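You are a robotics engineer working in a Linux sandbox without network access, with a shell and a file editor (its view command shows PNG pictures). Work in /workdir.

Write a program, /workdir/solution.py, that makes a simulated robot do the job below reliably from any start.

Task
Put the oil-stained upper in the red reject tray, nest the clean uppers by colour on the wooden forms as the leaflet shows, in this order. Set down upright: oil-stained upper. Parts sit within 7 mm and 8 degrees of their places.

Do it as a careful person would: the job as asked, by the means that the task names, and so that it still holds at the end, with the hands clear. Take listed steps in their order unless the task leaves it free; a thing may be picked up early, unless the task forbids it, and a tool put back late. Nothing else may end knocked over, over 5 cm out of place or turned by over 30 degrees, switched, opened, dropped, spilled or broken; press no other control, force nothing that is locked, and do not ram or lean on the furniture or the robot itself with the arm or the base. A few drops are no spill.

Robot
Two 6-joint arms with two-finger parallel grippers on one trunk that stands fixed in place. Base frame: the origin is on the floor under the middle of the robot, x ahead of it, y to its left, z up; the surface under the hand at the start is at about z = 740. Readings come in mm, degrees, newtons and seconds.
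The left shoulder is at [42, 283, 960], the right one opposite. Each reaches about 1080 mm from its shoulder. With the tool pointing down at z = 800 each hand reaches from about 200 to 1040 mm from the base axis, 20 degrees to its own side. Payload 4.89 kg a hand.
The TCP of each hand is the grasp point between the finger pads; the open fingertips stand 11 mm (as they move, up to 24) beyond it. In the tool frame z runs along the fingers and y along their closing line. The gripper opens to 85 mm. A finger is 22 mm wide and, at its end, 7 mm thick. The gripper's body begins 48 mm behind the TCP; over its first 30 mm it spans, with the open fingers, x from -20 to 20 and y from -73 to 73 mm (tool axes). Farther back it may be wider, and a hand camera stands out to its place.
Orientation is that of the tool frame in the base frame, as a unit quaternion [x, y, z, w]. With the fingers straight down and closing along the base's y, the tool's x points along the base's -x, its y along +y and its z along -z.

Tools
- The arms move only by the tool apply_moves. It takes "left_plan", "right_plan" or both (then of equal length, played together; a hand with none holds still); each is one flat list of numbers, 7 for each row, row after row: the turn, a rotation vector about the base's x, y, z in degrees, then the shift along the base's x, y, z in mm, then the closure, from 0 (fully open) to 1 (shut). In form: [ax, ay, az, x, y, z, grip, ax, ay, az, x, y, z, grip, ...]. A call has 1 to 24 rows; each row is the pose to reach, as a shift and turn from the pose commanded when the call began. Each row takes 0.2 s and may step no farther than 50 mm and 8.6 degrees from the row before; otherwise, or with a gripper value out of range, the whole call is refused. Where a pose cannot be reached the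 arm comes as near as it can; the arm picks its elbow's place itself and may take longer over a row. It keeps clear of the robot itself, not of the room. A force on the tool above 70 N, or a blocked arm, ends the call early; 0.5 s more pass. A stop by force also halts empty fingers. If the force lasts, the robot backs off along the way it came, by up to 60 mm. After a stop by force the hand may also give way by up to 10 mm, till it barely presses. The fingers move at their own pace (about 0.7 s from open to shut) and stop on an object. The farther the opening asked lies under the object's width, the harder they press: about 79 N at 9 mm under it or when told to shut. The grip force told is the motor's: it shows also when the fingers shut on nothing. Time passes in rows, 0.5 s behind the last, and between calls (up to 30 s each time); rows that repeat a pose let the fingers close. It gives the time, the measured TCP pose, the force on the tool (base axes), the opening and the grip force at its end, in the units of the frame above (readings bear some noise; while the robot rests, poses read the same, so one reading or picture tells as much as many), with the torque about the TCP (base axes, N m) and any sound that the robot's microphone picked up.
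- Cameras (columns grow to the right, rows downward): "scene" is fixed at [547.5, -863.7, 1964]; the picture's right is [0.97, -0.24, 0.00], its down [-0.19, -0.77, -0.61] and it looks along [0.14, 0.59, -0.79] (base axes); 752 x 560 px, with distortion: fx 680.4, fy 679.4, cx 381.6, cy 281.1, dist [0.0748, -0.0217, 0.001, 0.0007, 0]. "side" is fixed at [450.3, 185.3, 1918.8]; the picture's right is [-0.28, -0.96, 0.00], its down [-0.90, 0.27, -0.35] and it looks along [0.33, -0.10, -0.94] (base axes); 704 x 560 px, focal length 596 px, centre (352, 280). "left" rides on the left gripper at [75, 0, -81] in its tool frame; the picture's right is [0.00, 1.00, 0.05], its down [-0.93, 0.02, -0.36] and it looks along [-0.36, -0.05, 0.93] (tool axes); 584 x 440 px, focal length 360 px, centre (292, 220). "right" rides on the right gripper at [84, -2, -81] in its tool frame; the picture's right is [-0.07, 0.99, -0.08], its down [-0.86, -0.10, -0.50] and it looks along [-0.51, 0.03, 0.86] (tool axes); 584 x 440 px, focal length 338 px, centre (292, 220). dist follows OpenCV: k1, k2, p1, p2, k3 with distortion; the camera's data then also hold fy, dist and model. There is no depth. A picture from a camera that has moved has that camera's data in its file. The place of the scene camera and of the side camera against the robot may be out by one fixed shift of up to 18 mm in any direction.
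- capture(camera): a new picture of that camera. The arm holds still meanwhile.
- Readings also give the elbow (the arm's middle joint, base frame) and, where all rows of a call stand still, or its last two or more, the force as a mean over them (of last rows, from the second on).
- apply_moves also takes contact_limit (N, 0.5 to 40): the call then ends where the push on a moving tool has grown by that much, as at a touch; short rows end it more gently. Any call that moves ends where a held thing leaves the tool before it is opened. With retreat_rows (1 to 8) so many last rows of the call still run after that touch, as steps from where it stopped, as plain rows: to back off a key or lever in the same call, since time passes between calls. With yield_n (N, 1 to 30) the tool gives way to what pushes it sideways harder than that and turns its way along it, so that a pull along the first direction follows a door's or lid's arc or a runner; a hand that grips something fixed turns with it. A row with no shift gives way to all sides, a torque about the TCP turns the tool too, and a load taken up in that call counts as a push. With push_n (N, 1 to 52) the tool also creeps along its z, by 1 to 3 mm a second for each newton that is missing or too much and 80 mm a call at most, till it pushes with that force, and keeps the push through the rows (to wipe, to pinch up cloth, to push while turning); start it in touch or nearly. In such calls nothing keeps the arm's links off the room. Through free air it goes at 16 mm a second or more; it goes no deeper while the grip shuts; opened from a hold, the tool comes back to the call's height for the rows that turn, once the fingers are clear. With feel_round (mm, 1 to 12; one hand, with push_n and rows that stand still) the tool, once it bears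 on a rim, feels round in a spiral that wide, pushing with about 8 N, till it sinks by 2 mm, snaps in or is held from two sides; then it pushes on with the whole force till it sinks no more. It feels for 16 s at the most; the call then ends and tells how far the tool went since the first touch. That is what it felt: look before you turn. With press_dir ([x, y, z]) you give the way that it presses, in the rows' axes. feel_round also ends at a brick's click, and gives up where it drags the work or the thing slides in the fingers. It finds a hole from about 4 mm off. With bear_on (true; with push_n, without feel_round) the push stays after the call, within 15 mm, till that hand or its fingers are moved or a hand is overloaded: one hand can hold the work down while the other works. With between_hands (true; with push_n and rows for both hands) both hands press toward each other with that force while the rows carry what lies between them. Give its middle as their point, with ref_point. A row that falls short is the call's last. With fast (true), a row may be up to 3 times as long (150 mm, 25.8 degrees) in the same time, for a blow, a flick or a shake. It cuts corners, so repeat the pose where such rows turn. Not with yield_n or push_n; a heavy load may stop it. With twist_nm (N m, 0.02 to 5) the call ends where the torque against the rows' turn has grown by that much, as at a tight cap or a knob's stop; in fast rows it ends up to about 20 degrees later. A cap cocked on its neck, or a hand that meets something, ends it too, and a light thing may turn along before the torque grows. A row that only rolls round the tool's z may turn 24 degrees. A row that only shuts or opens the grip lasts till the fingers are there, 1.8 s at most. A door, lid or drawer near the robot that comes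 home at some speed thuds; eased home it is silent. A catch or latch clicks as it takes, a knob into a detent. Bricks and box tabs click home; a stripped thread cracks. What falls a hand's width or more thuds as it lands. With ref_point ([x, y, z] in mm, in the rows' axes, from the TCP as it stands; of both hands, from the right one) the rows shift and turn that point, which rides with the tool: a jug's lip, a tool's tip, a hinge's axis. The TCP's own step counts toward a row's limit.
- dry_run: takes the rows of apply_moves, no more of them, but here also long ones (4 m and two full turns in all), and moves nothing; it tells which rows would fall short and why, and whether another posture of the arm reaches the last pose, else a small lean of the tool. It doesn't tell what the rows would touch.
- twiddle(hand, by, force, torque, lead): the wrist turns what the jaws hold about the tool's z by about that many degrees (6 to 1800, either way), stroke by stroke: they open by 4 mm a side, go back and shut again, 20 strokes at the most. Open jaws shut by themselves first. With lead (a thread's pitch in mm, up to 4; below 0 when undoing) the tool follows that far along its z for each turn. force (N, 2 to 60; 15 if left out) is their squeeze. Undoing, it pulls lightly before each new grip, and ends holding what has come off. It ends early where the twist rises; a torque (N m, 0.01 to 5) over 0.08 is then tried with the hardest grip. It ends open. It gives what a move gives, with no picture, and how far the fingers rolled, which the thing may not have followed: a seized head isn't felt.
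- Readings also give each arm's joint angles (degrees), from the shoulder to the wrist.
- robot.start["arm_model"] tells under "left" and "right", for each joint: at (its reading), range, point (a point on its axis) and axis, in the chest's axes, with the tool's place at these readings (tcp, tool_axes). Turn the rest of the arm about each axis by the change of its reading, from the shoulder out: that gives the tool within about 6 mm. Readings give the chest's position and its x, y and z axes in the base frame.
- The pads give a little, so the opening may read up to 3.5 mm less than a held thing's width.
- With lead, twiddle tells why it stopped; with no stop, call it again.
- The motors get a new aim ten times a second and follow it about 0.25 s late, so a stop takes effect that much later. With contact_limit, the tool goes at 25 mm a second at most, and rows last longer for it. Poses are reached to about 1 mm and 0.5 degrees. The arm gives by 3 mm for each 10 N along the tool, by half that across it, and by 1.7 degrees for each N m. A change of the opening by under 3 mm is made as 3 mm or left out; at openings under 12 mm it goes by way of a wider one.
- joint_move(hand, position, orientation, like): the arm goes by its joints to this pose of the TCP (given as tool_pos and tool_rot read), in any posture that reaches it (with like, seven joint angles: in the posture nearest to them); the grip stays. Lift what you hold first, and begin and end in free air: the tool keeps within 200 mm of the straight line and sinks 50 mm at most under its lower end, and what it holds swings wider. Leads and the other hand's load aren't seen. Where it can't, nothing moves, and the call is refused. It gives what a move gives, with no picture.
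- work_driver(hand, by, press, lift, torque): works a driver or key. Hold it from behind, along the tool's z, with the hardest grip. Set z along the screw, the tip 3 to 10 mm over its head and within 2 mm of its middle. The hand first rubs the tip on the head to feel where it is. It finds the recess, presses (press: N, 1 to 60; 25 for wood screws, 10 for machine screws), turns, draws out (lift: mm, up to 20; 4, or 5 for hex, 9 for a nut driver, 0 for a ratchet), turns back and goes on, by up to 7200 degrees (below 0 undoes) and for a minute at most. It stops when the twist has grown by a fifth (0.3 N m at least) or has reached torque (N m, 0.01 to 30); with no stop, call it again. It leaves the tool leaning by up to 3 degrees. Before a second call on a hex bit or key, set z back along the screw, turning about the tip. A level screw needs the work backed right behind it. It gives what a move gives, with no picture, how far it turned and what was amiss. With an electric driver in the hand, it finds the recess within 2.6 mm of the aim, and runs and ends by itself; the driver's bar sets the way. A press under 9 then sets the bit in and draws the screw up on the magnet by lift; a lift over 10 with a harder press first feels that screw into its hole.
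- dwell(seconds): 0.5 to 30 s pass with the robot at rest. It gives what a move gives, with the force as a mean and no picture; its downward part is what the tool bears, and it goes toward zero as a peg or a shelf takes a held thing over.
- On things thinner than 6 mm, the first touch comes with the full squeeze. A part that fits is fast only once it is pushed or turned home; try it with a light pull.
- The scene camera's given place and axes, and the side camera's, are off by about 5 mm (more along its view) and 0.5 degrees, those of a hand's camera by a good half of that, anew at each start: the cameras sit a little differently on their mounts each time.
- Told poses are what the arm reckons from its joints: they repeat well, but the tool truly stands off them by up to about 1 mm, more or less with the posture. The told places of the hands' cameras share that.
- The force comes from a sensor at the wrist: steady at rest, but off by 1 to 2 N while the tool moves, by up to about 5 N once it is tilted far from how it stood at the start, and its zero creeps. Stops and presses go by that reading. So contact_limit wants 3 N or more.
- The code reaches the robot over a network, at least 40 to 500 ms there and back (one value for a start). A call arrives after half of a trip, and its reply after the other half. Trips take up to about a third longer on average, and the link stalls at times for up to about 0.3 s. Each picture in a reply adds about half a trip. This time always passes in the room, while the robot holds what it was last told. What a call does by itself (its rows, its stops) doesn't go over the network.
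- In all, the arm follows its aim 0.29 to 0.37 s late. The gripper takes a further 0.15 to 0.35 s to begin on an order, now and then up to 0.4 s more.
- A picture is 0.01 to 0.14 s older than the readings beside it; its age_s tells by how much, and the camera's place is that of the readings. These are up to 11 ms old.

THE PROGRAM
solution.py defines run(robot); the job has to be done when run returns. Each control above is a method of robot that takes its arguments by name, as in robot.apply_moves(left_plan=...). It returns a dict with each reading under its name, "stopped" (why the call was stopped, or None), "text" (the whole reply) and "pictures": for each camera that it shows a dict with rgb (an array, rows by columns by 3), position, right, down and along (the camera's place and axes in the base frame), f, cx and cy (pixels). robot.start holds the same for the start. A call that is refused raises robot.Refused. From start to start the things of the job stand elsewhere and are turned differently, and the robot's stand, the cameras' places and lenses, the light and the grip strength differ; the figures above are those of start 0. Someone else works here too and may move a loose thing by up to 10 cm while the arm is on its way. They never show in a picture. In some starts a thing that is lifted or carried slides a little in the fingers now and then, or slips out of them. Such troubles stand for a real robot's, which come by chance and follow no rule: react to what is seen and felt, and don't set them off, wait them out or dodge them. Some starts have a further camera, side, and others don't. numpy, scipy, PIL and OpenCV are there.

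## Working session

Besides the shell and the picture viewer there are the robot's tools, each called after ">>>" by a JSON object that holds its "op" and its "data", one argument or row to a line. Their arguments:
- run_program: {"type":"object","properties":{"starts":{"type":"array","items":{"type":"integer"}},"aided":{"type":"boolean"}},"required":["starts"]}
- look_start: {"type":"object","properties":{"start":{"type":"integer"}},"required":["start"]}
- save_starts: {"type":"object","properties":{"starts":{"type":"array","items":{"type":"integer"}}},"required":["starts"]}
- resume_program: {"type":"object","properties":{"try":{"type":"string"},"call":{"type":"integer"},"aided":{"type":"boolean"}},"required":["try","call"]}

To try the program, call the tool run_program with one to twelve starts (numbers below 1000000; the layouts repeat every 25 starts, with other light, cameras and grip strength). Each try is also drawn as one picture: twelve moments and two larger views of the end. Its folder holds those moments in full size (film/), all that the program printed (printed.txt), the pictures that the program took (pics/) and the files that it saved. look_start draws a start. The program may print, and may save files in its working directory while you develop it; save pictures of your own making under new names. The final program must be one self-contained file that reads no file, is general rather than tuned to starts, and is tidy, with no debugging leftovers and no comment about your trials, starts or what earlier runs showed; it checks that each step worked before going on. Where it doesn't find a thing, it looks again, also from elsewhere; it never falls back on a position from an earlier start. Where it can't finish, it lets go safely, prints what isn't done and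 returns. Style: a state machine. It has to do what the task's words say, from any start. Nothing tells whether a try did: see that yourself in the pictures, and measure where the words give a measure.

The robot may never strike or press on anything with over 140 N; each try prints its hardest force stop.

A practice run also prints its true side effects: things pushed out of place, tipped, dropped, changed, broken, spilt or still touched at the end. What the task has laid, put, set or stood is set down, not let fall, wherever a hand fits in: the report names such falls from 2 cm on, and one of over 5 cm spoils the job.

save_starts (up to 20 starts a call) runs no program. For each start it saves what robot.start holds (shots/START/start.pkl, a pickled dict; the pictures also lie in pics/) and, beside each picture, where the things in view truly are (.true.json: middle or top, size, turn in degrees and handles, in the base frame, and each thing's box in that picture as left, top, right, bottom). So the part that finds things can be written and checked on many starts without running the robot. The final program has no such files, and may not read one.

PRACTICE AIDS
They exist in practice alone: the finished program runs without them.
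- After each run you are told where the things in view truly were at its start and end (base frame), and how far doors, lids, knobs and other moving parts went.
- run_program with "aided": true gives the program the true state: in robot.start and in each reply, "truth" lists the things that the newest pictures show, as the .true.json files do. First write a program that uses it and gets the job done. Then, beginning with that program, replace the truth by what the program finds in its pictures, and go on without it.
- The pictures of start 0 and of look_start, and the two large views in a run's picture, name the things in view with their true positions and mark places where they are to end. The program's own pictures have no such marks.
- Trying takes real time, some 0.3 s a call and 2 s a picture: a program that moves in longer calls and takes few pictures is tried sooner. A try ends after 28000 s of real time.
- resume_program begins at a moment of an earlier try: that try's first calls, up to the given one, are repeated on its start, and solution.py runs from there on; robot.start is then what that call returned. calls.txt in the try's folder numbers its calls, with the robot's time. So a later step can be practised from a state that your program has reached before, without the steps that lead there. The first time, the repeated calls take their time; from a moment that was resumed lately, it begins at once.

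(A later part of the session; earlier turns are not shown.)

```bash
cd /workdir && cat src/f_scene.py src/h_arms.py
```

```text
# ------------------------------------------------------------------------------------------------
# What is known of the work place
# ------------------------------------------------------------------------------------------------

WANTED = {"tray": 1, "black": 4, "brown": 5}    # uppers for each place, as the task and the leaflet give it
ALLOWED_SHIFT, ALLOWED_TURN = 7.0, 8.0
TABLE_HEIGHT = 740.0    # roughly; the survey measures it
GOOD_MATCH, FAIR_MATCH, NO_MATCH = 0.62, 0.48, 0.35
STAINED = 0.05
LEAST_GAIN = -1200.0    # mm^2; even a true upper loses some at its edges
SURFACES = {kind: np.vstack(parts)[::3] for kind, parts in BODIES.items()}
SURFACES["board"] = np.insert(lattice(*zip(-BOARD_HALF, BOARD_HALF), 10.0), 2, BOARD_TOP, axis=1)


class Scene:
    def __init__(self, table):
        self.table = table
        self.board = self.tray = self.leaflet = None
        self.forms = {}
        self.loose = []                                     # uppers that are not in their places yet
        self.placed = {"tray": [], "black": [], "brown": []}
        self.edge_distance = np.zeros(GRID.shape[:2])       # how far each cell is inside the table's edge
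        self.free_to_use = EVERYWHERE                       # the cells where an upper may be put aside
        self.heaps = []                                     # other things beside the table, each as points
        self.failed_grasps = []
        self.hint = None                                    # where a missing upper is most likely to be

    def uppers(self):
        return self.loose + [upper for pile in self.placed.values() for upper in pile]

    def things(self, without=()):
        everything = self.uppers() + list(self.forms.values()) + [self.board, self.tray]
        return [thing for thing in everything if thing is not None and thing not in without]

    def waiting(self, place):
        return [upper for upper in self.loose if upper.home == place]

    def astray(self):
        """The loose uppers that do not stand on the table."""
        return [upper for upper in self.loose if not upper.pose.is_near(upper.pose.stood_at(self.table), 0.5, 0.5)]

    def short_of(self, place):
        return WANTED[place] - len(self.waiting(place) + self.placed[place])

    def missing(self):
        """The places for which too few uppers are known."""
        return [place for place in WANTED if self.short_of(place) > 0]

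    def next_place(self):
        """The tray first; then black and brown by turns, as in the leaflet."""
        if not self.placed["tray"]:
            return "tray"
        return min(filter(self.waiting, self.forms), key=lambda colour: len(self.placed[colour]), default=None)

    def goal(self, place, fan=NEST_FAN):
        """The poses in which the next upper may end in the tray or on a form."""
        if place == "tray":
            return [self.tray.pose @ Pose.flat(0, 0, TRAY_FLOOR, yaw) for yaw in (0, 180)]
        form = self.forms[place]
        return [form.pose @ nested(len(self.placed[place]), form.scale, fan)]

    def misfit(self, upper, place):
        """How far an upper is from the next free seat of a place, as a share of what the task allows."""
        goals = self.goal(place) + self.goal(place, 0.7 * NEST_FAN)
        return min(max(np.linalg.norm(upper.middle - upper.at(goal).middle) / ALLOWED_SHIFT,
                       angle_between(upper.pose.rot, goal.rot) / ALLOWED_TURN) for goal in goals)

    def on_top_of(self, upper, pose=None):
        """The loose uppers in the way of lifting an upper straight up, or of lowering it to a pose."""
        own = upper.at(pose or upper.pose).place(SURFACES[upper.kind])
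        columns = cKDTree(own[:, :2])

        def overhangs(points):
            gaps, nearest = columns.query(points[:, :2])
            return np.sum((gaps < 3) & (points[:, 2] > own[nearest, 2])) > max(5, np.sum(gaps < 3) / 2)

        return [other for other in self.loose if other is not upper and overhangs(other.place(SURFACES[other.kind]))]

    def room(self, without=()):
        """How far each cell is from the nearest known thing."""
        free = np.ones(GRID.shape[:2], bool)
        for thing in self.things(without):
            fill = np.zeros(GRID.shape[:2], np.uint8)
            fill_hull(fill, ((thing.place(SURFACES[thing.kind])[:, :2] - GRID[0, 0]) / CELL)[:, ::-1])
            free &= fill == 0
        return CELL * ndimage.distance_transform_edt(free)

    def map_table(self, pictures):
        """Finds the table's edges, and any heap of other things beside it."""
        in_front = footprint(self.leaflet, (-2000, LEAFLET_LENGTH * LEAFLET_SLOPE[0]), (-2000, 2000))
        grey = (colour_share(pictures, ["table"], level(self.table)) > 0.3) & in_front
        covered = self.room() == 0
        sides = self.leaflet.local(level(self.table)[covered])[:, 1]
        self.free_to_use = footprint(self.leaflet, (-2000, -160), (sides.min() + 60, sides.max() - 60))
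        labels = ndimage.label(ndimage.binary_opening(grey | covered, iterations=3))[0]
        top = np.zeros(GRID.shape[:2], np.uint8)
        fill_hull(top, np.argwhere(labels == labels[cell_of(self.board.pose.pos)])[:, ::-1])
        self.edge_distance = CELL * ndimage.distance_transform_edt(np.pad(top, 1))[1:-1, 1:-1]
        heap = (colour_share(pictures, ["warm"], level(self.table + 30)) > 0.6) & (top == 0) & in_front
        labels, count = ndimage.label(ndimage.binary_opening(heap, iterations=4))
        tops = level(self.table + np.minimum(30 + 1.5 * CELL * ndimage.distance_transform_edt(labels), 150))
        self.heaps = [tops[labels == label + 1] for label in range(count)]

    def refit(self, thing, pictures, freedom=STANDING, reaches=WIDE, start=None):
        """A copy of a thing fitted to the pictures, and how well it matches."""
        trial, others = thing.at(start or thing.pose), self.things([thing])
        pictures = [picture for picture in pictures if trial.silhouette(picture).any()]
        return trial, fit(trial, pictures, [confusion(trial, others, picture) for picture in pictures], freedom, reaches)

    def is_double(self, seen, without=()):
        """Whether an upper would take up the room of a known one, rather than sit on it or under it."""
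        for upper in self.uppers():
            x, y, z = (upper.at(seen.pose).neck - upper.neck) @ upper.pose.rot
            if upper not in without and np.hypot(x, y) < 30 and (-6 if upper in self.astray() else -60) < z < 6:
                return True
        return False

    def settled(self, pose):
        standing = pose.stood_at(self.table)
        return standing if pose.is_near(standing, 2.5, 3.0) else pose

    def refresh(self, pictures, region=EVERYWHERE):
        """Brings what is known of a region up to date."""
        if not pictures:
            return
        self.follow_tray(pictures)
        for upper in list(self.loose):
            if region[cell_of(upper.pose.pos)]:
                self.recheck_loose(upper, pictures)
        self.find_missing(pictures, region)
        if not self.missing():
            for place, pile in self.placed.items():
                if pile and region[cell_of(pile[-1].pose.pos)]:
                    self.recheck_top(place, pictures)
            self.find_missing(pictures, region)

    def follow_tray(self, pictures):
        """Tells whether the pictures show the tray, and takes note if it has been moved."""
        seen, match = self.refit(self.tray, pictures)
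        log('   tray', match, fmt(self.tray.pose.inverse() @ seen.pose))
        if match.points > 40 and match.share < GOOD_MATCH:
            elsewhere = find_tray(pictures, self.table)
            seen, match = self.refit(self.tray, pictures, start=elsewhere and elsewhere.pose)
        shown = match.points > 40 and match.share > GOOD_MATCH
        if shown and not seen.pose.is_near(self.tray.pose, 2.5, 1.5):
            self.tray.pose = seen.pose
        return shown

    def recheck_loose(self, upper, pictures):
        freedom, least = (FALLEN, FAIR_MATCH) if upper in self.astray() else (STANDING, GOOD_MATCH)
        seen, match = self.refit(upper, pictures, freedom, NEAR)
        log('   loose', upper.kind, upper.pose.pos.round(), match)
        if match.points > 40 and match.share < least:
            self.loose.remove(upper)
        elif match.points > 100:
            upper.pose = self.settled(seen.pose)

    def recheck_top(self, place, pictures):
        top = self.placed[place][-1]
        if any(np.linalg.norm(upper.middle - top.middle) < 105 for upper in self.astray()):
            return
        self.placed[place].pop()
        seen, match = self.refit(top, pictures, SEATED)
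        log('   top', place, match, round(self.misfit(seen, place), 2))
        if match.points < 60 or NO_MATCH < match.share < GOOD_MATCH:
            self.placed[place].append(top)
        elif match.share > NO_MATCH and not self.is_double(seen):
            knocked = self.misfit(seen, place) > max(0.75, self.misfit(top, place) + 0.15)
            (self.loose if knocked else self.placed[place]).append(seen)

    def find_missing(self, pictures, region):
        if self.missing():
            region, known, reject_lost = region & (self.edge_distance > 0), len(self.loose), self.short_of("tray")
            for upper in find_uppers(pictures, self.table, self.board.scale, region & (self.room() > 20),
                                     self.things(), GOOD_MATCH):
                self.loose.append(upper.at(self.settled(self.refit(upper, pictures, SEATED)[0].pose)))
            for kind, places in (("black", ["black"]), ("brown", ["brown"]), ("reject", ["brown", "tray"])):
                if self.short_of(places[-1]) > 0 and sum(map(self.short_of, places)) > 0:
                    self.loose += self.find_fallen(kind, pictures, region)
            if reject_lost:
                self.tell_reject(self.loose[known:] or self.loose * (self.short_of("brown") < 0), pictures)

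    def find_fallen(self, kind, pictures, region):
        """An upper in any pose, perhaps slipped over another one or a form, as a list of at most one."""
        evidence, scale = Evidence(pictures, kind, self), self.size_of(kind)
        self.hint = evidence.strongest(self.table, region)
        seats = [upper.pose @ nested(1, scale) for upper in self.loose + self.placed["tray"]]
        seats += [self.goal(colour)[0] @ Pose.flat(0, 0, 0, yaw) for colour in self.forms for yaw in (-14, 0, 14)]
        poses = [] if self.hint is None else evidence.likely_poses(self.hint, self.table, scale)
        merits = {}
        for pose in poses + [seat for seat in seats if region[cell_of(seat.pos)]]:
            seen, match = self.refit(Thing(kind, pose, scale), pictures, FALLEN)
            seen, match = self.refit(seen, pictures, FALLEN, NEAR)
            gain = evidence.scores(seen.place([BULK]), seen.pose.rot[None], scale)[0]
            log('   fallen', kind, match, round(gain), seen.middle.round(), round(seen.pose.yaw), round(seen.pose.tilt), self.is_double(seen))
            if (match.points > 60 and match.share > FAIR_MATCH and gain > LEAST_GAIN and not self.is_double(seen)
                    and tone_share(seen, pictures) > 0.25):
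                merits[seen.at(self.settled(seen.pose))] = match.share + gain / 8000
        return sorted(merits, key=merits.get)[-1:]

    def size_of(self, kind):
        return (self.tray if kind == "reject" else self.board).scale

    def tell_reject(self, suspects, pictures):
        """Marks the one that shows a stain as the reject."""
        stains = {upper: stain_share(upper, pictures, self.things([upper]))
                  for upper in suspects if upper.kind != "black"}
        log('   stains', np.round(sorted(stains.values()), 2))
        if max(stains.values(), default=0) > STAINED:
            for upper in stains:
                upper.kind = "reject" if upper is max(stains, key=stains.get) else "brown"
                upper.scale = self.size_of(upper.kind)
            self.recheck_loose(self.waiting("tray")[0], pictures)


def read_scene(pictures, mounts):
    """The scene as the survey shows it, or None if the board, the tray or the leaflet is not found."""
    scene = Scene(TABLE_HEIGHT)
    scene.board, scene.tray = find_board(pictures, scene.table), find_tray(pictures, scene.table)
    if not scene.board or not scene.tray:
        return None
    grey = votes(pictures, ["table"], level(scene.table))[1] > 0.5
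    region = (ndimage.uniform_filter(grey.astype(float), 33) > 0.25) & (scene.room() > 15)
    scene.loose = find_uppers(pictures, scene.table, NOMINAL_SCALE, region, scene.things(), 0.45)
    if len(scene.loose) < 3:
        return None
    scene.table = calibrate(scene.loose + [scene.tray], pictures, mounts)
    rough = scene.board.pose
    fits = []
    for offset in (0, -9, 9):
        scene.board = Thing("board", Pose.flat(*rough.apply((offset, 0, 0))[:2], scene.table, rough.yaw),
                            scene.loose[0].scale)
        fits.append(scene.refit(scene.board, pictures))
    scene.board, match = max(fits, key=lambda pair: pair[1].share)
    scene.leaflet = find_leaflet(pictures, scene.table, scene.board)
    log('board', match, [round(m.share, 2) for _, m in fits])
    if match.share < GOOD_MATCH or not scene.leaflet:
        return None
    scene.forms = find_forms(pictures, scene.board)
    scene.map_table(pictures)
    for upper in list(scene.loose):
        scene.recheck_loose(upper, pictures)
    scene.tell_reject(scene.loose, pictures)
    scene.find_missing(pictures, EVERYWHERE)
    standing = [upper for upper in scene.loose if upper not in scene.astray()]
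    scene.table = calibrate([scene.board, scene.tray] + standing, pictures, mounts)
    scene.forms = find_forms(pictures, scene.board)
    return scene


class Obstacles:
    """The table, the wall behind the leaflet and the things, less those that are being handled."""

    def __init__(self, scene, without=()):
        self.table, self.leaflet = scene.table, scene.leaflet
        borders = LEAFLET_SHEET[np.abs(LEAFLET_SHEET[:, 1]) == LEAFLET_HALF_WIDTH]
        stand = np.vstack([LEAFLET_SHEET] + [borders * (1, 1, share) for share in (0.2, 0.4, 0.6, 0.8)])
        points = [thing.place(SURFACES[thing.kind]) for thing in scene.things(without)]
        self.tree = cKDTree(np.vstack(points + scene.heaps + [self.leaflet.apply(stand)]))

    def gap(self, centres, radii):
        """The least room around a set of balls, up to 30 mm."""
        wall = LEAFLET_LENGTH * LEAFLET_SLOPE[0] + 10 - self.leaflet.local(centres)[:, 0]
        things = self.tree.query(centres, distance_upper_bound=np.max(radii) + 30)[0]
        return min(30.0, (np.min([wall, things, centres[:, 2] - self.table], axis=0) - radii).min())


# ------------------------------------------------------------------------------------------------
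# Moving the arms
# ------------------------------------------------------------------------------------------------

SQUEEZE = 7.5       # how far the opening asked lies under the width of what is held


class Arms:
    def __init__(self, robot):
        self.robot, self.reading = robot, robot.start
        self.closure = dict.fromkeys(HANDS, 0.0)
        self.mounts = {hand: np.zeros(6) for hand in HANDS}
        self.casts = {}
        for hand in HANDS:
            self.casts[hand] = self.look(hand).cast

    def tool(self, hand):
        return Pose(np.array(self.reading[f"{hand}_tool_pos"], float),
                    Rotation.from_quat(self.reading[f"{hand}_tool_rot"]).as_matrix())

    def opening(self, hand):
        return self.reading[f"{hand}_grip_width"]

    def look(self, hand):
        data = self.robot.capture(camera=hand)["pictures"][hand]
        return Picture(data, hand, self.tool(hand), self.opening(hand), self.mounts[hand], self.casts.get(hand))

    def play(self, hand, poses, **guards):
        """Sends one call's rows; tells whether they ran to their end."""
        base = self.tool(hand)
        rows = [[*Rotation.from_matrix(pose.rot @ base.rot.T).as_rotvec(degrees=True), *(pose.pos - base.pos),
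                 self.closure[hand]] for pose in poses]
        return self.attempt(self.robot.apply_moves, **{f"{hand}_plan": np.ravel(rows).tolist()}, **guards)

    def attempt(self, control, **arguments):
        try:
            self.reading = control(**arguments)
        except self.robot.Refused:
            log('   REFUSED', _tb.format_exc()[-300:])
            return False
        return not self.reading["stopped"]

    def swing(self, hand, pose):
        """Goes by the joints to a pose in free air, in the posture that the arm began with."""
        return self.attempt(self.robot.joint_move, hand=hand, position=pose.pos.tolist(),
                            orientation=Rotation.from_matrix(pose.rot).as_quat().tolist(),
                            like=list(self.robot.start[f"{hand}_joint angles"]))

    def follow(self, hand, poses, **guards):
        """Moves through the poses; tells whether the hand got to the last one."""
        for first in range(0, len(poses), 22):
            chunk = poses[first:first + 22]
            if not self.play(hand, rows_between(self.tool(hand), chunk[0]) + chunk[1:], **guards):
                return False
            if not self.tool(hand).is_near(chunk[-1], 10, 4):
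                return False
        return True

    def go(self, hand, pose, **guards):
        return self.follow(hand, rows_between(self.tool(hand), pose), **guards)

    def open_to(self, hand, opening):
        closure = float(np.clip(1 - opening / FULLY_OPEN, 0, 1))
        if closure != self.closure[hand]:
            self.closure[hand] = closure
            self.play(hand, [self.tool(hand)] * 3)

    def squeeze(self, hand, width):
        """Closes the fingers step by step on a thing of about this width, firmly but not hard."""
        asked = width - SQUEEZE
        for _ in range(4):
            self.open_to(hand, asked)
            if abs(self.opening(hand) - SQUEEZE - asked) < 3:
                break
            asked = self.opening(hand) - SQUEEZE

    def holds(self, hand, width):
        return self.opening(hand) > width / 3 and self.reading[f"{hand}_finger_force"] > 4
```

```bash
cd /workdir && cat src/g_plan.py
```

```text
# ------------------------------------------------------------------------------------------------
# Choosing grasps and ways
# ------------------------------------------------------------------------------------------------

FULLY_OPEN = 85.3
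CLOSING_TIPS = box_corners((-11, 11), (-30, 30), (21,))
CAMERA = np.array([80.0, 0.0, -82.0])           # roughly, in the tool frame
CAMERA_AIM = np.array([-0.276, 0.0, 0.961])     # the middle of what it sees past the fingers
ARM_RADII = np.array([55, 48, 48, 48, 62, 62, 62], float)
LOAD_POINTS = upper_skin(np.array([0, 30, 60, 84])[:, None], np.arange(-180, 180, 20)).reshape(-1, 3)
APPROACH = 55.0         # how far above its grasp the open hand takes its last look
HOVER = 18.0            # room under a held upper before it is lowered
ROW_SHIFT, ROW_TURN = 42.0, 7.5
UPRIGHT, LYING = 20.0, 50.0     # the tilts below and above which an upper counts as such
COMFORT_RADIUS = 600.0
STOP_COST = 6.0         # of setting an upper down and taking it anew
AWKWARD = 9.0           # the cost above which such a stop is considered


@lru_cache
def hand_balls(opening):
    """The hand with its camera as balls in the tool frame: x, y, z and radius."""
    half, tip = opening / 2, finger_tip(opening)
    finger = [(x, half + y, tip - back, 7) for x in (-5, 5) for y, back in ((5, 6), (6, 19))] + [
        (0, half + 11, tip - 35, 13), (0, half + 14, tip - 50, 19), (0, half / 2 + 30, -62, 23)]
    body = [(0, 0, -72, 30), (0, 0, -105, 45), (0, 0, -150, 42), (0, 0, -195, 45), (82, 0, -88, 31), (55, 0, -120, 22)]
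    return np.vstack([finger, np.multiply(finger, (1, -1, 1, 1)), body])


@dataclass(frozen=True, eq=False)
class Grasp:
    """A hold on a point of an upper: the tool's pose from there, the width held and the opening on the way in."""
    part: str
    point: np.ndarray
    tool: Pose
    width: float
    opening: float
    cost: float

    def on(self, upper):
        return Pose(upper.neck + upper.place(self.point) - upper.place(NECK), upper.pose.rot) @ self.tool

    def backed_off(self, tool):
        """Where the hand comes from and goes back to."""
        return tool.shifted(APPROACH * (UP if (tool @ self.tool.inverse()).tilt < UPRIGHT else -tool.rot[:, 2]))

    def before(self, upper):
        return self.backed_off(self.on(upper))

    def mistrust(self, failed):
        return sum(9 + 4 * (other is self) for other in failed if other.part == self.part)

    def stands_it_up(self):
        return self.tool.rot[2, 2] < -0.1

    def clears_the_upper(self):
        balls = hand_balls(self.opening)
        return np.all(SKIN.query(self.point + self.tool.apply(balls[:, :3]))[0] > balls[:, 3] - 2)


def lean_cost(lean):
    return (lean / 30) ** 2 + max(lean, 0) / 40


def neck_grasps(leans, opening):
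    """Grasps from the toe, the heel and the sides, for pairs of a lean and how far short the fingers stay."""
    for (facing, penalty), skew, (lean, short) in product(
            ((180, 0.0), (0, 0.7), (90, 8.0), (-90, 8.0)), (0, -15, 15, -30, 30), leans):
        for lean in {lean, -lean}:
            rot = tool_rot(facing + skew, lean)
            cost = lean_cost(lean) + (skew / 17) ** 4 + short / 2 + penalty
            yield Grasp("neck", NECK, Pose(-short * rot[:, 2], rot), NECK_WIDTH, opening, cost)


def tab_pinches(leans):
    """Holds on a pull tab with the lowest corner of the pads, which stay just above the collar."""
    for (foot, tip), facing, lean in product(PULL_TABS, (180, 0), leans):
        point = np.array([0.3 * foot[0] + 0.7 * tip[0], NECK[1], foot[2] + 4])
        slant = turn((0, 1, 0), np.degrees(np.arctan2(*(tip - foot)[::2])))
        for part, rot, width, opening, penalty in (
                ("tab faces", slant @ tool_rot(facing + 90, lean), LEATHER_THICKNESS, 22.0, 16),
                ("tab edges", tool_rot(facing, lean), TAB_WIDTH, 40.0, 18)):
            middle, corner = (rot @ (np.sign(lean) * (11 - inset), 0, finger_tip(0) - inset) for inset in (5.5, 0))
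            tool = Pose(-np.append(middle[:2], corner[2]), rot)
            yield Grasp(part, point, tool, width, opening, lean_cost(lean) + abs(tip[0]) / 40 + penalty)


def rim_pinches():
    """Holds with one finger inside the open end, good for getting a lying upper out of a tight spot."""
    for angle, skew, side in product(range(-180, 180, 20), (0, -25, 25, -50, 50), (-1, 1)):
        rim, inward, onward = upper_skin([0, 16, 0], [angle, angle, angle + 2])
        normal = np.cross(onward - rim, inward - rim)
        normal, along = normal / np.linalg.norm(normal), np.cross(normal, onward - rim)
        along /= np.linalg.norm(along)
        rot = turn(normal, skew) @ np.column_stack([side * np.cross(normal, along), side * normal, along])
        yield Grasp("rim", rim, Pose(7 * along, rot), LEATHER_THICKNESS, 26.0, 30 + (skew / 22) ** 2)


SKIN = cKDTree(SURFACES["black"])
GRASPS = [*neck_grasps([(0, 0), (15, 0), (30, 0), (45, 0), (55, 0), *product((50, 60), (8, 15))], FULLY_OPEN),
          *tab_pinches(range(-60, 61, 15))]
GRASPS_IF_LYING = list(filter(Grasp.clears_the_upper, [
    *neck_grasps(product((0, 25, 50, 60, 70, 80, 95, 110), (2, 8, 14)), 76.0),
    *tab_pinches(range(-120, 121, 20)), *rim_pinches()]))


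def arm_gap(hand, tool, obstacles, opening=FULLY_OPEN):
    """The joints for a tool pose and the room around arm and hand there; None if out of reach."""
    joints = solve_joints(hand, tool)
    if joints is None:
        return None, 0.0
    (elbow, *wrist), balls = arm_chain(hand, joints)[1], hand_balls(opening)
    centres = [tool.apply(balls[:, :3]), np.linspace(elbow, wrist[0], 5), wrist[1:]]
    return joints, obstacles.gap(np.vstack(centres), np.append(balls[:, 3], ARM_RADII))


def stance_cost(hand, tool, rise, obstacles, opening=FULLY_OPEN):
    """How awkward it is to work at a tool pose and rise from it; infinite if it cannot be done."""
    if tool.rot[2, 2] > 0.1 or tool.apply(CLOSING_TIPS)[:, 2].min() < obstacles.table + 3:
        return np.inf
    joints, gap = arm_gap(hand, tool, obstacles, opening)
    above = None if joints is None or gap < 4 else solve_joints(hand, tool.raised(rise))
    if above is None:
        return np.inf
    slack = np.minimum(np.minimum(joints, above) - JOINT_LOW, JOINT_HIGH - np.maximum(joints, above))
    return ((30 - gap) / 13) ** 2 + (np.maximum(0, 1 - slack / (10, 10, 22, 15, 15, 10)) ** 2).sum() * 4


def heading(tool):
    return np.degrees(np.arctan2(-tool.rot[0, 1], tool.rot[1, 1]))


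def blend(start, end, swing, share):
    """A pose on the way from start to end, while the tool swings by that angle about the vertical."""
    pose = start.toward(Pose(end.pos, turn_z(-swing) @ end.rot), share)
    return Pose(pose.pos, turn_z(share * swing) @ pose.rot)


def rows_between(start, end, swing=0.0):
    twist = np.hypot(swing, angle_between(start.rot, turn_z(-swing) @ end.rot))
    count = int(np.ceil(max(start.distance(end) / ROW_SHIFT, twist / ROW_TURN, 1)))
    return [blend(start, end, swing, (i + 1) / count) for i in range(count)]


def straight_ways(hand, start, end):
    shortest = wrap(heading(end) - heading(start))
    return [rows_between(start, end, swing) for swing in (shortest, shortest - 360 * np.sign(shortest))]


def bent_ways(hand, start, end):
    """Ways by a stop at a comfortable reach, turning all along or at the stop."""
    middle = (start.pos + end.pos) / 2
    outward = (middle - shoulder(hand)) * (1, 1, 0)
    stop = middle + outward * (COMFORT_RADIUS / np.linalg.norm(outward) - 1)
    shortest = wrap(heading(end) - heading(start))
    for swing in (shortest, shortest - 360 * np.sign(shortest)):
        before, between, after = (Pose(stop, blend(start, end, swing, share).rot) for share in (0, 0.5, 1))
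        yield rows_between(start, between, swing / 2) + rows_between(between, end, swing / 2)
        yield rows_between(start, before) + rows_between(before, after, swing) + rows_between(after, end)


def jointwise_ways(hand, start, end):
    ends = [solve_joints(hand, pose, slack=6.0) for pose in (start, end)]
    if ends[0] is not None and ends[1] is not None:
        coarse = [arm_chain(hand, joints)[0] for joints in np.linspace(*ends, 9)]
        pace = max(max(a.distance(b) / ROW_SHIFT, angle_between(a.rot, b.rot) / ROW_TURN)
                   for a, b in zip(coarse, coarse[1:]))
        yield [arm_chain(hand, joints)[0] for joints in np.linspace(*ends, int(8 * pace) + 2)[1:]]


def way_is_free(hand, start, rows, obstacles, load):
    """Whether the arm can follow the rows; only what rises or sinks at the ends may pass close to things."""
    joints = [solve_joints(hand, pose) for pose in rows]
    if any(angles is None for angles in joints):
        return False
    first = solve_joints(hand, start, slack=6.0)
    if np.abs(np.diff(joints if first is None else [first] + joints, axis=0)).max(initial=0) > 45:
        return False
    for before, pose in zip([start] + rows, rows):
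        if np.hypot(*(pose.pos - before.pos)[:2]) < 1 and angle_between(before.rot, pose.rot) < 1:
            continue
        for tool in (before.toward(pose, 0.5), pose):
            near_end = min(tool.distance(start), tool.distance(rows[-1])) < 30
            if obstacles and arm_gap(hand, tool, obstacles)[1] < (3 if near_end else 14):
                return False
            if load and obstacles.gap((tool @ load.pose).apply(LOAD_POINTS * load.scale), 0.0) < 14:
                return False
    return True


def find_way(hand, start, end, obstacles, load=None):
    """Rows from start to end that keep the arm and a load, posed in the tool frame, off the obstacles."""
    for ways in (straight_ways, bent_ways, jointwise_ways) if load else (straight_ways, jointwise_ways, bent_ways):
        for height in min(start.pos[2], end.pos[2]) + np.array([0, 30, 60, 90, 120, 150, 190, 240]):
            over_start, over_end = (pose.raised(max(height - pose.pos[2], 0)) for pose in (start, end))
            rise = rows_between(start, over_start) if height > start.pos[2] + 1 else []
            sink = rows_between(over_end, end) if height > end.pos[2] else []
            for rows in ways(hand, over_start, over_end):
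                if way_is_free(hand, start, rise + rows + sink, obstacles, load):
                    return rise + rows + sink
    return None


def viewpoints(hand, point, yaws, obstacles):
    """Unlike tool poses that show a point from the side, looking along the yaws or as nearly so as can be."""
    options = sorted(product(range(-90, 91, 15), (25, 15, 5, 35, -10), (370, 440, 510)),
                     key=lambda option: abs(option[0]) + 2 * abs(option[1] - 25) + option[2] / 5)
    views = []
    for yaw in sorted(yaws, key=abs, reverse=True):
        for swerve, lean, distance in options:
            rot = tool_rot(yaw + swerve, lean)
            view = Pose(point - rot @ (CAMERA + distance * CAMERA_AIM), rot)
            if all(angle_between(rot, other.rot) > 28 for other in views) and stance_cost(hand, view, 0, obstacles) < 2:
                views.append(view)
                break
    return sorted(views, key=heading)


@dataclass
class Transfer:
    """One upper taken with one hand and set down at a pose: in a place, or on the table if that is None."""
    upper: Thing
    hand: str
    grasp: Grasp
    target: Pose
    place: str = None

    def pick(self):
        return self.grasp.on(self.upper)

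    def entry(self):
        """How far the upper has to be lowered from clear above."""
        return entry_depth(self.place, self.upper.scale)


def entry_depth(place, scale):
    return {None: 0.0, "tray": TRAY_HEIGHT}.get(place, UPPER_HEIGHT) * scale + HOVER


def stances(upper, rise, obstacles, choices):
    """Those choices of a hand and a grasp that can work on an upper as it is posed, with their costs."""
    costs = {}
    for hand, grasp in choices:
        cost = stance_cost(hand, grasp.on(upper), rise, obstacles, grasp.opening)
        if np.isfinite(cost) and (upper.pose.tilt < UPRIGHT or arm_gap(hand, grasp.before(upper), obstacles)[1] > 4):
            costs[hand, grasp] = cost + grasp.cost / 2
    return costs


def cheapest(costs, each):
    """The cheapest few choices for each hand."""
    ranked = sorted(costs, key=costs.get)
    return [choice for hand in HANDS for choice in [choice for choice in ranked if choice[0] == hand][:each]]


def laid_down(upper, rot):
    """An upper with such a tilt, laid on the floor at the origin with its neck toward +x."""
    rot = turn_z(-np.degrees(np.arctan2(rot[1, 2], rot[0, 2]))) @ rot
    turned = upper.at(Pose(np.zeros(3), rot))
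    return upper.at(Pose(-np.append(turned.middle[:2], turned.place(LOAD_POINTS)[:, 2].min()), rot))


class Options:
    """The transfers that bring one upper on toward a place, or upright onto the table, with their costs."""

    def __init__(self, scene, upper, place):
        self.scene, self.upper, self.place = scene, upper, place
        self.obstacles = Obstacles(scene, [upper])
        self.lying = upper.pose.tilt > LYING
        grasps = GRASPS_IF_LYING if self.lying else GRASPS
        failed = [grasp for grasp in scene.failed_grasps if grasp in grasps]
        self.choices = list(product(HANDS, grasps))
        picks = {} if scene.on_top_of(upper) else stances(upper, 130.0, self.obstacles, self.choices)
        self.picks = {(hand, grasp): cost + grasp.mistrust(failed) for (hand, grasp), cost in picks.items()}

    def free_spots(self, toward, count):
        """Spots on the table with room all round, as nearly as can be on the way to a point."""
        may_hide_one = self.upper in self.scene.astray()
        room, edge = self.scene.room(() if may_hide_one else [self.upper]), self.scene.edge_distance
        detours = sum(np.linalg.norm(GRID - point[:2], axis=-1) for point in (self.upper.pose.pos, toward))
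        costs = detours / 400 + np.maximum(190 - edge, 0) / 60 + np.maximum(110 - room, 0) / 15
        costs[(room < 92) | (edge < 105) | ~self.scene.free_to_use] = np.inf
        spots = []
        while len(spots) < count and np.isfinite(costs.min()):
            cell = np.unravel_index(costs.argmin(), costs.shape)
            spots.append((GRID[cell], costs[cell]))
            costs[cells_around(GRID[cell], 60)] = np.inf
        return spots

    def endings(self, choices):
        """Poses in which the upper may end, each with the choices that can set it there."""
        if self.place is None:
            goals = [Pose.flat(*spot, self.scene.table, yaw) for spot, _ in self.free_spots(self.upper.pose.pos, 24)
                     for yaw in range(0, 360, 45)]
            obstacles = self.obstacles
        else:
            goals = [goal for goal in self.scene.goal(self.place) if not self.scene.on_top_of(self.upper, goal)]
            obstacles = Obstacles(self.scene, [self.upper] + self.scene.placed[self.place])
        rise = entry_depth(self.place, self.upper.scale) + 40 * (self.place is None) + 10
        return [(goal, stances(self.upper.at(goal), rise, obstacles, choices)) for goal in goals]

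    def direct(self):
        picks = {choice: cost for choice, cost in self.picks.items() if choice[1].stands_it_up()}
        for goal, costs in self.endings(list(picks) if self.place else cheapest(picks, 12)):
            for choice, cost in costs.items():
                yield (self.picks[choice] + cost + self.upper.pose.distance(goal) / 400,
                       Transfer(self.upper, *choice, goal, self.place))

    def by_a_stop(self):
        """Transfers to a stop on the table from which another grasp or the other hand does better."""
        first = cheapest(self.picks, 4)
        for goal, last in self.endings(self.choices):
            for spot, detour in self.free_spots(goal.pos, 30):
                for yaw in goal.yaw + np.arange(0, 360, 45):
                    stop = self.upper.at(Pose.flat(*spot, self.scene.table, yaw))
                    onward = stances(stop, 130.0, self.obstacles, cheapest(last, 4))
                    yield from self.stops_at(stop, first, [cost + last[choice] + detour for choice, cost in onward.items()])

    def turned_round(self):
        """Transfers that lay a lying upper where it can be taken so as to stand it up."""
        first = cheapest(self.picks, 8)
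        held, rested = laid_down(self.upper, self.upper.pose.rot), laid_down(self.upper, turn((1, 0, 0), 109))
        raising = [(hand, grasp) for hand, grasp in self.choices if grasp.stands_it_up()
                   and abs(grasp.tool.rot[0, 1]) > 0.99 and grasp.on(rested).rot[2, 2] < -0.75]
        for (spot, detour), yaw in product(self.free_spots(self.upper.pose.pos, 36), range(0, 360, 45)):
            frame = Pose.flat(*spot, self.scene.table, yaw)
            onward = stances(rested.at(frame @ rested.pose), 130.0, self.obstacles, raising)
            yield from self.stops_at(held.at(frame @ held.pose), first,
                                     [cost + detour - len(onward) / 4 for cost in onward.values()])

    def stops_at(self, stop, choices, later_costs):
        for choice, cost in stances(stop, 60.0, self.obstacles, choices if later_costs else []).items():
            yield STOP_COST + self.picks[choice] + cost + min(later_costs), Transfer(self.upper, *choice, stop.pose)

    def best(self, offers):
        for cost, transfer in sorted(offers, key=lambda offer: offer[0])[:40]:
            start, end = transfer.pick(), transfer.grasp.on(self.upper.at(transfer.target))
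            load = self.upper.at(start.inverse() @ self.upper.pose)
            if find_way(transfer.hand, start.raised(HOVER), end.raised(transfer.entry()), self.obstacles, load):
                return cost, transfer
        return np.inf, None


def plan_transfer(scene, uppers, place):
    """The easiest transfer that brings one of some uppers on toward a place, or None."""
    options = [option for option in (Options(scene, upper, place) for upper in uppers) if option.picks]
    plans = [(np.inf, None)] + [option.best(option.direct()) for option in options]
    for index, option in enumerate(sorted(options, key=lambda option: min(option.picks.values()))):
        if min(cost for cost, _ in plans) < (AWKWARD if place and index == 0 else np.inf):
            break
        if place or option.lying:
            plans.append(option.best(option.by_a_stop() if place else option.turned_round()))
    log('   costs', np.round([cost for cost, _ in plans[1:]], 1))
    return min(plans, key=lambda plan: plan[0])[1]
```

```bash
cd /workdir && cat src/i_job.py; cat rec.py; cat ev.py
```

```text
# ------------------------------------------------------------------------------------------------
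# The job, as a state machine: each state is a method that returns the next one
# ------------------------------------------------------------------------------------------------

# Views for the left hand, mirrored for the right one: x, y, z, yaw and lean.
PARKED = (400, 640, 1120, 0, 0)
SURVEYS = [
    [(440, 560, 1160, 10, 0), (640, 600, 1150, 0, 5), (780, 480, 1150, 0, 18), (620, 220, 1150, 60, 5),
     (660, 420, 1130, -75, 0), (740, 130, 1100, -15, 15), (460, 170, 1160, -10, 0)],
    [(540, 660, 1170, -25, 5), (720, 640, 1130, -45, 12), (800, 300, 1140, 30, 15), (640, 40, 1140, 10, 10),
     (500, 330, 1180, 50, 0)],
]
TOUCH = 5.0             # newtons
SEATED_WITHIN = (0.6, 0.72, 0.85, 1.0)      # shares of what is allowed, from the first attempt on
MOST_SETBACKS = 14      # since the job last got a step further


class Job:
    def __init__(self, robot):
        self.arms = Arms(robot)
        self.scene = None
        self.transfer = None
        self.load = None        # the held upper, posed in the tool frame
        self.held_width = None
        self.doubts = []        # where things may not be as they are known
        self.furthest = 0       # the most uppers that have been in place
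        self.setbacks = 0
        self.misfits = []       # the uppers that were set down too far off the next seat, one for each time

    def run(self):
        state = self.survey
        while state:
            log('%6.1f #%d' % (self.arms.reading['time_s'], len(REC.calls) - 1), state.__name__)
            try:
                state = state()
            except Exception as error:
                log('  SETBACK ERROR', _tb.format_exc())
                print(f"The step {state.__name__} failed: {error!r}.")
                state = {self.recover: self.finish, self.finish: self.report, self.report: None}.get(state, self.recover)

    # --- States ---

    def survey(self):
        pictures = []
        for views in SURVEYS:
            pictures += self.sweep(views)
            self.scene = read_scene(pictures, self.arms.mounts) or self.scene
            if self.scene and not self.scene.missing():
                break
        if DEBUG: snapshot(self)
        return self.choose if self.scene else self.finish

    def choose(self):
        scene = self.scene
        if self.setbacks > MOST_SETBACKS:
            return self.finish
        if self.doubts:
            return self.search_nearby
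        place, astray = scene.next_place(), scene.astray()
        askew = [upper for upper in astray if upper in self.misfits[-1:] and len(self.misfits) < 3]
        self.transfer = plan_transfer(scene, askew, place) or plan_transfer(scene, astray, None)
        if not self.transfer and scene.missing():
            return self.search_everywhere
        if not self.transfer and not place:
            return self.inspect
        self.transfer = self.transfer or plan_transfer(scene, scene.waiting(place), place)
        if DEBUG: describe(self.transfer)
        return self.approach if self.transfer else self.make_room

    def make_room(self):
        """No upper that is due can be taken, so one of their neighbours is moved aside."""
        scene = self.scene
        due = scene.waiting(scene.next_place())
        neighbours = [other for other in scene.loose if any(
            0 < np.linalg.norm(other.middle - upper.neck) < 190 for upper in due)]
        self.transfer = plan_transfer(scene, neighbours, None)
        self.setback("No hand can get at the next upper", due[0].middle)
        if DEBUG: describe(self.transfer)
        return self.approach if self.transfer else self.choose if self.setbacks < 4 else self.finish

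    def approach(self):
        upper, hand = self.transfer.upper, self.transfer.hand
        if not self.travel(hand, self.transfer.grasp.before(upper)):
            return self.setback("The hand did not get to the upper", upper.middle)
        seen = self.sighted(WIDE, (10, 8))
        if not seen:
            return self.setback("The upper is not where it was", upper.middle)
        upper.pose = seen
        return self.grasp

    def grasp(self):
        upper, hand, grasp = self.transfer.upper, self.transfer.hand, self.transfer.grasp
        self.arms.open_to(hand, grasp.opening)
        rows = [grasp.before(upper)] + rows_between(grasp.before(upper), grasp.on(upper))
        if self.arms.follow(hand, rows, contact_limit=TOUCH) and (grasp.part == "rim" or self.sighted(NEAR, (12, 10))):
            self.arms.squeeze(hand, grasp.width)
            log('   width', self.arms.opening(hand), self.arms.reading[f"{hand}_finger_force"])
            if self.holds():
                self.load = upper.at(self.arms.tool(hand).inverse() @ upper.pose)
                self.held_width = self.arms.opening(hand)
                return self.lift
        return self.lost("The fingers did not get the upper", upper.middle)

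    def lift(self):
        """Raises the upper a little; if it slides in the fingers even then, lets it down again."""
        upper, hand = self.transfer.upper, self.transfer.hand
        start = self.arms.tool(hand)
        if self.arms.go(hand, start.raised(HOVER)) and self.slide() < 5 and self.keep_hold():
            if upper in self.scene.astray() and not self.transfer.place:
                self.doubts.append(upper.middle)
            return self.sight_load
        if self.holds():
            self.arms.go(hand, start, contact_limit=TOUCH)
        self.let_go()
        self.scene.failed_grasps.append(self.transfer.grasp)
        return self.setback("The grip did not hold", upper.middle)

    def sight_load(self):
        """Sees how the upper has turned in the grip."""
        transfer, picture = self.transfer, self.arms.look(self.transfer.hand)
        seen = self.load.at(picture.tool @ self.load.pose)
        behind = hidden_by(picture, [thing for thing in self.scene.things([transfer.upper]) if thing.kind != "tray"])
        match = fit(seen, [picture], [behind], GRIPPED, WIDE, pivot=transfer.grasp.point)
        log('   in hand', match, fmt(self.load.pose.inverse() @ picture.tool.inverse() @ seen.pose))
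        if match.share > 0.75 and match.points > 45:
            self.load.pose = picture.tool.inverse() @ seen.pose
        return self.carry

    def carry(self):
        transfer, hand = self.transfer, self.transfer.hand
        above = transfer.target.raised(transfer.entry())
        arrived = self.travel(hand, above @ self.load.pose.inverse(), [transfer.upper])
        slid = self.slide() > 2
        if not self.keep_hold():
            return self.slipped()
        if slid:
            return self.sight_load
        if not arrived:
            return self.turn_back("The upper could not be brought to its place")
        if DEBUG: snapshot(self)
        return self.sight_tray if transfer.place == "tray" else self.set_down

    def sight_tray(self):
        scene, picture = self.scene, self.arms.look(self.transfer.hand)
        tray = replace(scene.tray)
        hidden = hidden_by(picture, scene.uppers() + [self.load.at(picture.tool @ self.load.pose)])
        match = fit(tray, [picture], [hidden], STANDING, NEAR)
        log('   tray under the load', match, fmt(scene.tray.pose.inverse() @ tray.pose))
        if match.points > 20 and (match.share < NO_MATCH or not tray.pose.is_near(scene.tray.pose, 12, 6)):
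            return self.turn_back("The tray is not where it was")
        return self.set_down

    def set_down(self):
        transfer, hand = self.transfer, self.transfer.hand
        seat = transfer.target @ self.load.pose.inverse()
        above = seat.raised(transfer.entry())
        slowly = [seat.raised(height) for height in np.arange(8, -26, -1.5)]
        self.arms.follow(hand, [above] + rows_between(above, seat.raised(10)) + slowly, contact_limit=TOUCH)
        log('   touch', (self.arms.tool(hand).pos - seat.pos).round(1), self.arms.reading[f"{hand}_contact_force"], self.arms.opening(hand))
        if not self.holds():
            return self.slipped()
        if self.arms.tool(hand).pos[2] > seat.pos[2] + 16 and not self.turned_back():
            return self.turn_back("The upper met something above its place")
        transfer.upper.pose = transfer.target
        self.let_go()
        return self.verify

    def verify(self):
        scene, upper, place = self.scene, self.transfer.upper, self.transfer.place
        pictures = []
        own = self.transfer.hand
        for hand, yaws in ((own, (-80, 80)), (OTHER[own], (-100, 100)), (own, (-30, 30)), (OTHER[own], (-50, 50))):
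            pictures += self.look_at(hand, upper.middle, yaws)
            seen, match = scene.refit(upper, pictures, SEATED)
            if match.share > GOOD_MATCH and match.points > 60 and (seen.pose.is_near(upper.pose, 4, 4) or pictures[3:]):
                break
        if DEBUG: snapshot(self)
        log('   seen', match, fmt(upper.pose.inverse() @ seen.pose))
        if match.share < FAIR_MATCH or match.points < 40 or scene.is_double(seen, [upper]):
            scene.loose.remove(upper)
            return self.setback("The upper is not seen where it was set down", upper.middle)
        upper.pose = scene.settled(seen.pose) if place is None else seen.pose
        if place is None:
            self.setbacks += 1
            return self.choose
        if place == "tray":
            scene.follow_tray(pictures)
        log('   misfit', round(scene.misfit(upper, place), 2))
        if scene.misfit(upper, place) > SEATED_WITHIN[min(len(self.misfits), 3)]:
            self.misfits.append(upper)
            return self.setback("The upper sits off its place")
        scene.loose.remove(upper)
        scene.placed[place].append(upper)
        self.misfits = []
        if sum(map(len, scene.placed.values())) > self.furthest:
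            self.furthest, self.setbacks = self.furthest + 1, 0
        return self.choose

    def search_nearby(self):
        spot = np.append(self.doubts[-1][:2], self.scene.table + 55)
        self.doubts = [doubt for doubt in self.doubts if np.hypot(*(doubt - spot)[:2]) > 60]
        yaws = np.array((-110, -40, 40, 110)) + 15 * (self.setbacks % 3 - 1)
        if DEBUG: snapshot(self)
        self.scene.refresh(self.look_at(self.nearest_hand(spot), spot, yaws), cells_around(spot, 240))
        if DEBUG: snapshot(self)
        return self.choose

    def search_everywhere(self):
        scene, known = self.scene, list(self.scene.loose)
        if DEBUG: snapshot(self)
        scene.refresh(self.sweep(SURVEYS[self.setbacks % 4 // 2]))
        if DEBUG: snapshot(self)
        self.doubts += [upper.middle for upper in scene.astray() if upper not in known]
        return self.setback("An upper is nowhere to be seen", scene.hint) if scene.missing() else self.choose

    def inspect(self):
        scene = self.scene
        for holder in (scene.board, scene.tray):
            spot = holder.pose.pos + 50 * UP
            scene.refresh(self.look_at(self.nearest_hand(spot), spot, (-80, 0, 80)), cells_around(spot, 120))
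        if DEBUG: snapshot(self)
        return self.setback("An upper has left its place") if scene.loose or scene.missing() else self.finish

    def recover(self):
        self.setbacks += 2
        if self.load:
            return self.put_down_here()
        return self.choose if self.scene else self.finish

    def finish(self):
        for hand in HANDS:
            self.park(hand)
        return self.report

    def report(self):
        if not self.scene:
            print("Not done: the board, the tray, the leaflet or the uppers were not found; nothing was moved.")
            return None
        short = {place: count - len(self.scene.placed[place]) for place, count in WANTED.items()}
        for place in filter(short.get, short):
            print("Not done: the oil-stained upper is not in its place in the reject tray." if place == "tray" else
                  f"Not done: {short[place]} of the {WANTED[place]} clean {place} uppers are not nested on their form.")
        if not any(short.values()):
            print("Done: the oil-stained upper stands in the reject tray and the clean uppers are nested by colour.")
        return None

    # --- When something goes wrong ---

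    def setback(self, what, where=None):
        log('  SETBACK', what, None if where is None else where.round())
        print(f"{what}.")
        self.setbacks += 1
        if where is not None:
            self.doubts.append(where)
        return self.choose

    def lost(self, what, where):
        """Once may be chance; if the job was held up before, the grasp is blamed."""
        if self.setbacks:
            self.scene.failed_grasps.append(self.transfer.grasp)
        self.scene.loose.remove(self.transfer.upper)
        self.let_go()
        return self.setback(what, where)

    def slipped(self):
        where = self.arms.tool(self.transfer.hand).apply(self.load.middle)
        return self.lost("An upper slipped out of the fingers", where)

    def turned_back(self):
        return self.transfer.target is self.transfer.upper.pose

    def turn_back(self, what):
        """Brings the held upper back to where it came from; failing that, lowers it where it is."""
        transfer, hand = self.transfer, self.transfer.hand
        self.setback(what, transfer.target.pos)
        if not self.turned_back():
            self.transfer = replace(transfer, target=transfer.upper.pose, place=None)
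            self.arms.go(hand, self.arms.tool(hand).raised(HOVER))
            return self.carry
        return self.put_down_here()

    def put_down_here(self):
        tool = self.arms.tool(self.transfer.hand)
        self.arms.go(self.transfer.hand, tool.raised(self.scene.table - tool.pos[2]), contact_limit=TOUCH)
        return self.lost("The upper was set down on the way", tool.pos)

    # --- Holding ---

    def holds(self):
        return self.arms.holds(self.transfer.hand, self.transfer.grasp.width)

    def slide(self):
        """How far the upper has sunk in the fingers, as told by its tapering neck."""
        return (self.held_width - self.arms.opening(self.transfer.hand)) / NECK_TAPER

    def keep_hold(self):
        """Tells whether the upper is still held. If it has slid, takes note and tightens the grip."""
        hand = self.transfer.hand
        if self.holds() and self.slide() > 2:
            self.arms.squeeze(hand, self.arms.opening(hand))
            log('   slid', round(self.slide(), 1))
            self.load.pose = self.load.pose.shifted((0, 0, min(self.slide(), 15)))
            self.held_width = self.arms.opening(hand)
        return self.holds()

    def let_go(self):
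        hand, grasp = self.transfer.hand, self.transfer.grasp
        tool, self.load = self.arms.tool(hand), None
        self.arms.open_to(hand, grasp.opening)
        self.arms.go(hand, grasp.backed_off(tool))
        self.arms.open_to(hand, FULLY_OPEN)

    # --- Moving and looking ---

    def nearest_hand(self, point):
        """The hand on the side of a point; near the middle, the one that is already there."""
        return min(HANDS, key=lambda hand: np.linalg.norm(self.arms.tool(hand).pos - point) - 1.5 * SIDE[hand] * point[1])

    def travel(self, hand, pose, without=()):
        """Brings a hand to a pose, once the other one is out of the way."""
        return self.park(OTHER[hand]) and self.drive(hand, pose, self.load, without)

    def park(self, hand):
        parked = fixed_view(hand, PARKED)
        if self.drive(hand, parked):
            return True
        tool = self.arms.tool(hand)
        self.arms.go(hand, tool.raised(max(parked.pos[2] - tool.pos[2], 0)))
        return self.arms.tool(hand).pos[2] > parked.pos[2] - 100 and self.arms.swing(hand, parked)

    def drive(self, hand, pose, load=None, without=()):
        start = self.arms.tool(hand)
        if start.is_near(pose, 2, 1):
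            return True
        way = find_way(hand, start, pose, self.scene and Obstacles(self.scene, without), load)
        if DEBUG and way is None: log('   no way', hand, start.pos.round(), pose.pos.round())
        return way is not None and self.arms.follow(hand, way)

    def sweep(self, views):
        return [self.arms.look(hand) for hand in HANDS for view in views if self.travel(hand, fixed_view(hand, view))]

    def look_at(self, hand, point, yaws):
        """Pictures of a point along some directions, counted from that toward the leaflet."""
        views = viewpoints(hand, point, self.scene.leaflet.yaw + np.array(yaws), Obstacles(self.scene))
        now = heading(self.arms.tool(hand))
        if views and abs(wrap(heading(views[0]) - now)) > abs(wrap(heading(views[-1]) - now)):
            views.reverse()
        return [self.arms.look(hand) for view in views if self.travel(hand, view)]

    def sighted(self, reaches, within):
        """The upper's pose as the hand sees it from where it is, or None unless it is about as it was."""
        upper = self.transfer.upper
        seen, match = self.scene.refit(upper, [self.arms.look(self.transfer.hand)], UNMOVED, reaches)
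        log('   sighted', match, upper.pose.local(seen.pose.pos).round(1), round(wrap(seen.pose.yaw - upper.pose.yaw), 1))
        if upper in self.scene.astray():
            return upper.pose if match.points < 50 or match.share > NO_MATCH and upper.pose.is_near(seen.pose, 16, 12) else None
        return self.scene.settled(seen.pose) if match.share > GOOD_MATCH and upper.pose.is_near(seen.pose, *within) else None


def fixed_view(hand, view):
    x, y, z, yaw, lean = view
    return Pose(np.array([x, SIDE[hand] * y, z], float), tool_rot(SIDE[hand] * yaw, lean))


def run(robot):
    Job(robot).run()


# ---- development only: records every call ----
import pickle as _pickle, time as _time, traceback as _tb
DEBUG = True
np.set_printoptions(linewidth=200, suppress=True, precision=2)
def log(*a):
    with open('log.txt', 'a') as f: print(*a, file=f)
def fmt(p): return '%s %s' % (p.pos.round(1), Rotation.from_matrix(p.rot).as_rotvec(degrees=True).round(1))
def describe(t):
    if t is None: return log('   no plan')
    g = t.grasp.tool; h = round(heading(g)); v = turn_z(-h) @ g.rot[:, 2]; lean = (round(np.degrees(np.arctan2(v[0], -v[2]))), round(np.linalg.norm(g.pos)), t.grasp.part)
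    log('   plan', t.upper.home, t.upper.pose.pos.round(), round(t.upper.pose.yaw), round(t.upper.pose.tilt), t.hand, h, lean, '->', t.place, t.target.pos.round(), round(t.target.yaw), round(t.target.tilt))
SNAPS = []
def _plain(x):
    if isinstance(x, Pose): return ('Pose', x.pos.copy(), x.rot.copy())
    if isinstance(x, Thing): return ('Thing', x.kind, _plain(x.pose), x.scale, False)
    if isinstance(x, list): return [_plain(v) for v in x if not isinstance(v, Grasp)]
    if isinstance(x, dict): return {k: _plain(v) for k, v in x.items()}
    return x
def snapshot(job):
    import sys
    t = job.transfer
    SNAPS.append(dict(n=len(REC.calls) - 1, state=sys._getframe(1).f_code.co_name, scene=job.scene and _plain(vars(job.scene)), load=_plain(job.load), trouble=list(job.doubts),
                      mounts={h: m.copy() for h, m in job.arms.mounts.items()}, transfer=t and dict(upper=_plain(t.upper), hand=t.hand, grasp=_plain(t.grasp.tool), target=_plain(t.target), place=t.place)))
class _Rec:
    def __init__(s, robot):
        s.r = robot; s.start = robot.start; s.Refused = robot.Refused; s.calls = [('start', {}, s._strip(robot.start))]; s.jpg = {}
    @staticmethod
    def _strip(r):
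        r = dict(r); r['pictures'] = {k: {a: b for a, b in v.items() if a != 'rgb'} for k, v in r.get('pictures', {}).items()}; return r
    def __getattr__(s, name):
        def call(**kw):
            r = getattr(s.r, name)(**kw); s.calls.append((name, kw, s._strip(r)))
            if name == 'capture': s.jpg[len(s.calls) - 1] = cv2.imencode('.jpg', np.asarray(r['pictures'][kw['camera']]['rgb'])[..., ::-1], [cv2.IMWRITE_JPEG_QUALITY, 97, cv2.IMWRITE_JPEG_SAMPLING_FACTOR, cv2.IMWRITE_JPEG_SAMPLING_FACTOR_444])[1]
            if r.get('stopped') and 'as much as was asked' not in r['stopped']: log('   #%d stopped:' % (len(s.calls) - 1), r['stopped'][:110])
            return r
        return call
_run = run
def run(robot):
    global REC
    REC = _Rec(robot); t0 = _time.time()
    try: _run(REC)
    except BaseException: log(_tb.format_exc()); raise
    finally:
        log('real %.0f s, cpu %.0f s, calls %d, pictures %d' % (_time.time() - t0, _time.process_time(), len(REC.calls), len(REC.jpg)))
        _pickle.dump(dict(calls=REC.calls, jpg=REC.jpg, snaps=SNAPS), open('rec.pkl', 'wb'))
from dv import *
import sys
def truths(R,a=0,b=10**9):
    return [(n,c[2]['truth']) for n,c in enumerate(R.calls) if a<=n<=b and c[0] in('capture','start') and c[2].get('truth')]
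if __name__=='__main__':
  for d in sorted(glob.glob(f'runs/{sys.argv[1]}*')):
    R=Run(d);L=open(d+'/log.txt').read();S=R.snap(-1)['scene']
    print(d[5:],L.splitlines()[-1],'| setbacks:',[l.split('SETBACK ')[1].split('[')[0].strip() for l in L.splitlines() if 'SETBACK' in l])
    for c,f in S.forms.items():
        for n,T in truths(R)[::-1]:
            U=[t for t in T if 'upper' in t['name'] and np.hypot(*(f.pose.pos-t['centre'])[:2])<40]
            if U: print('   ',c,n,' | '.join('%s y%d t%s'%(f.pose.local(t['centre']).round().astype(int),wrap(t['yaw']-f.pose.yaw),t['tilt']) for t in sorted(U,key=lambda t:t['centre'][2])));break
```

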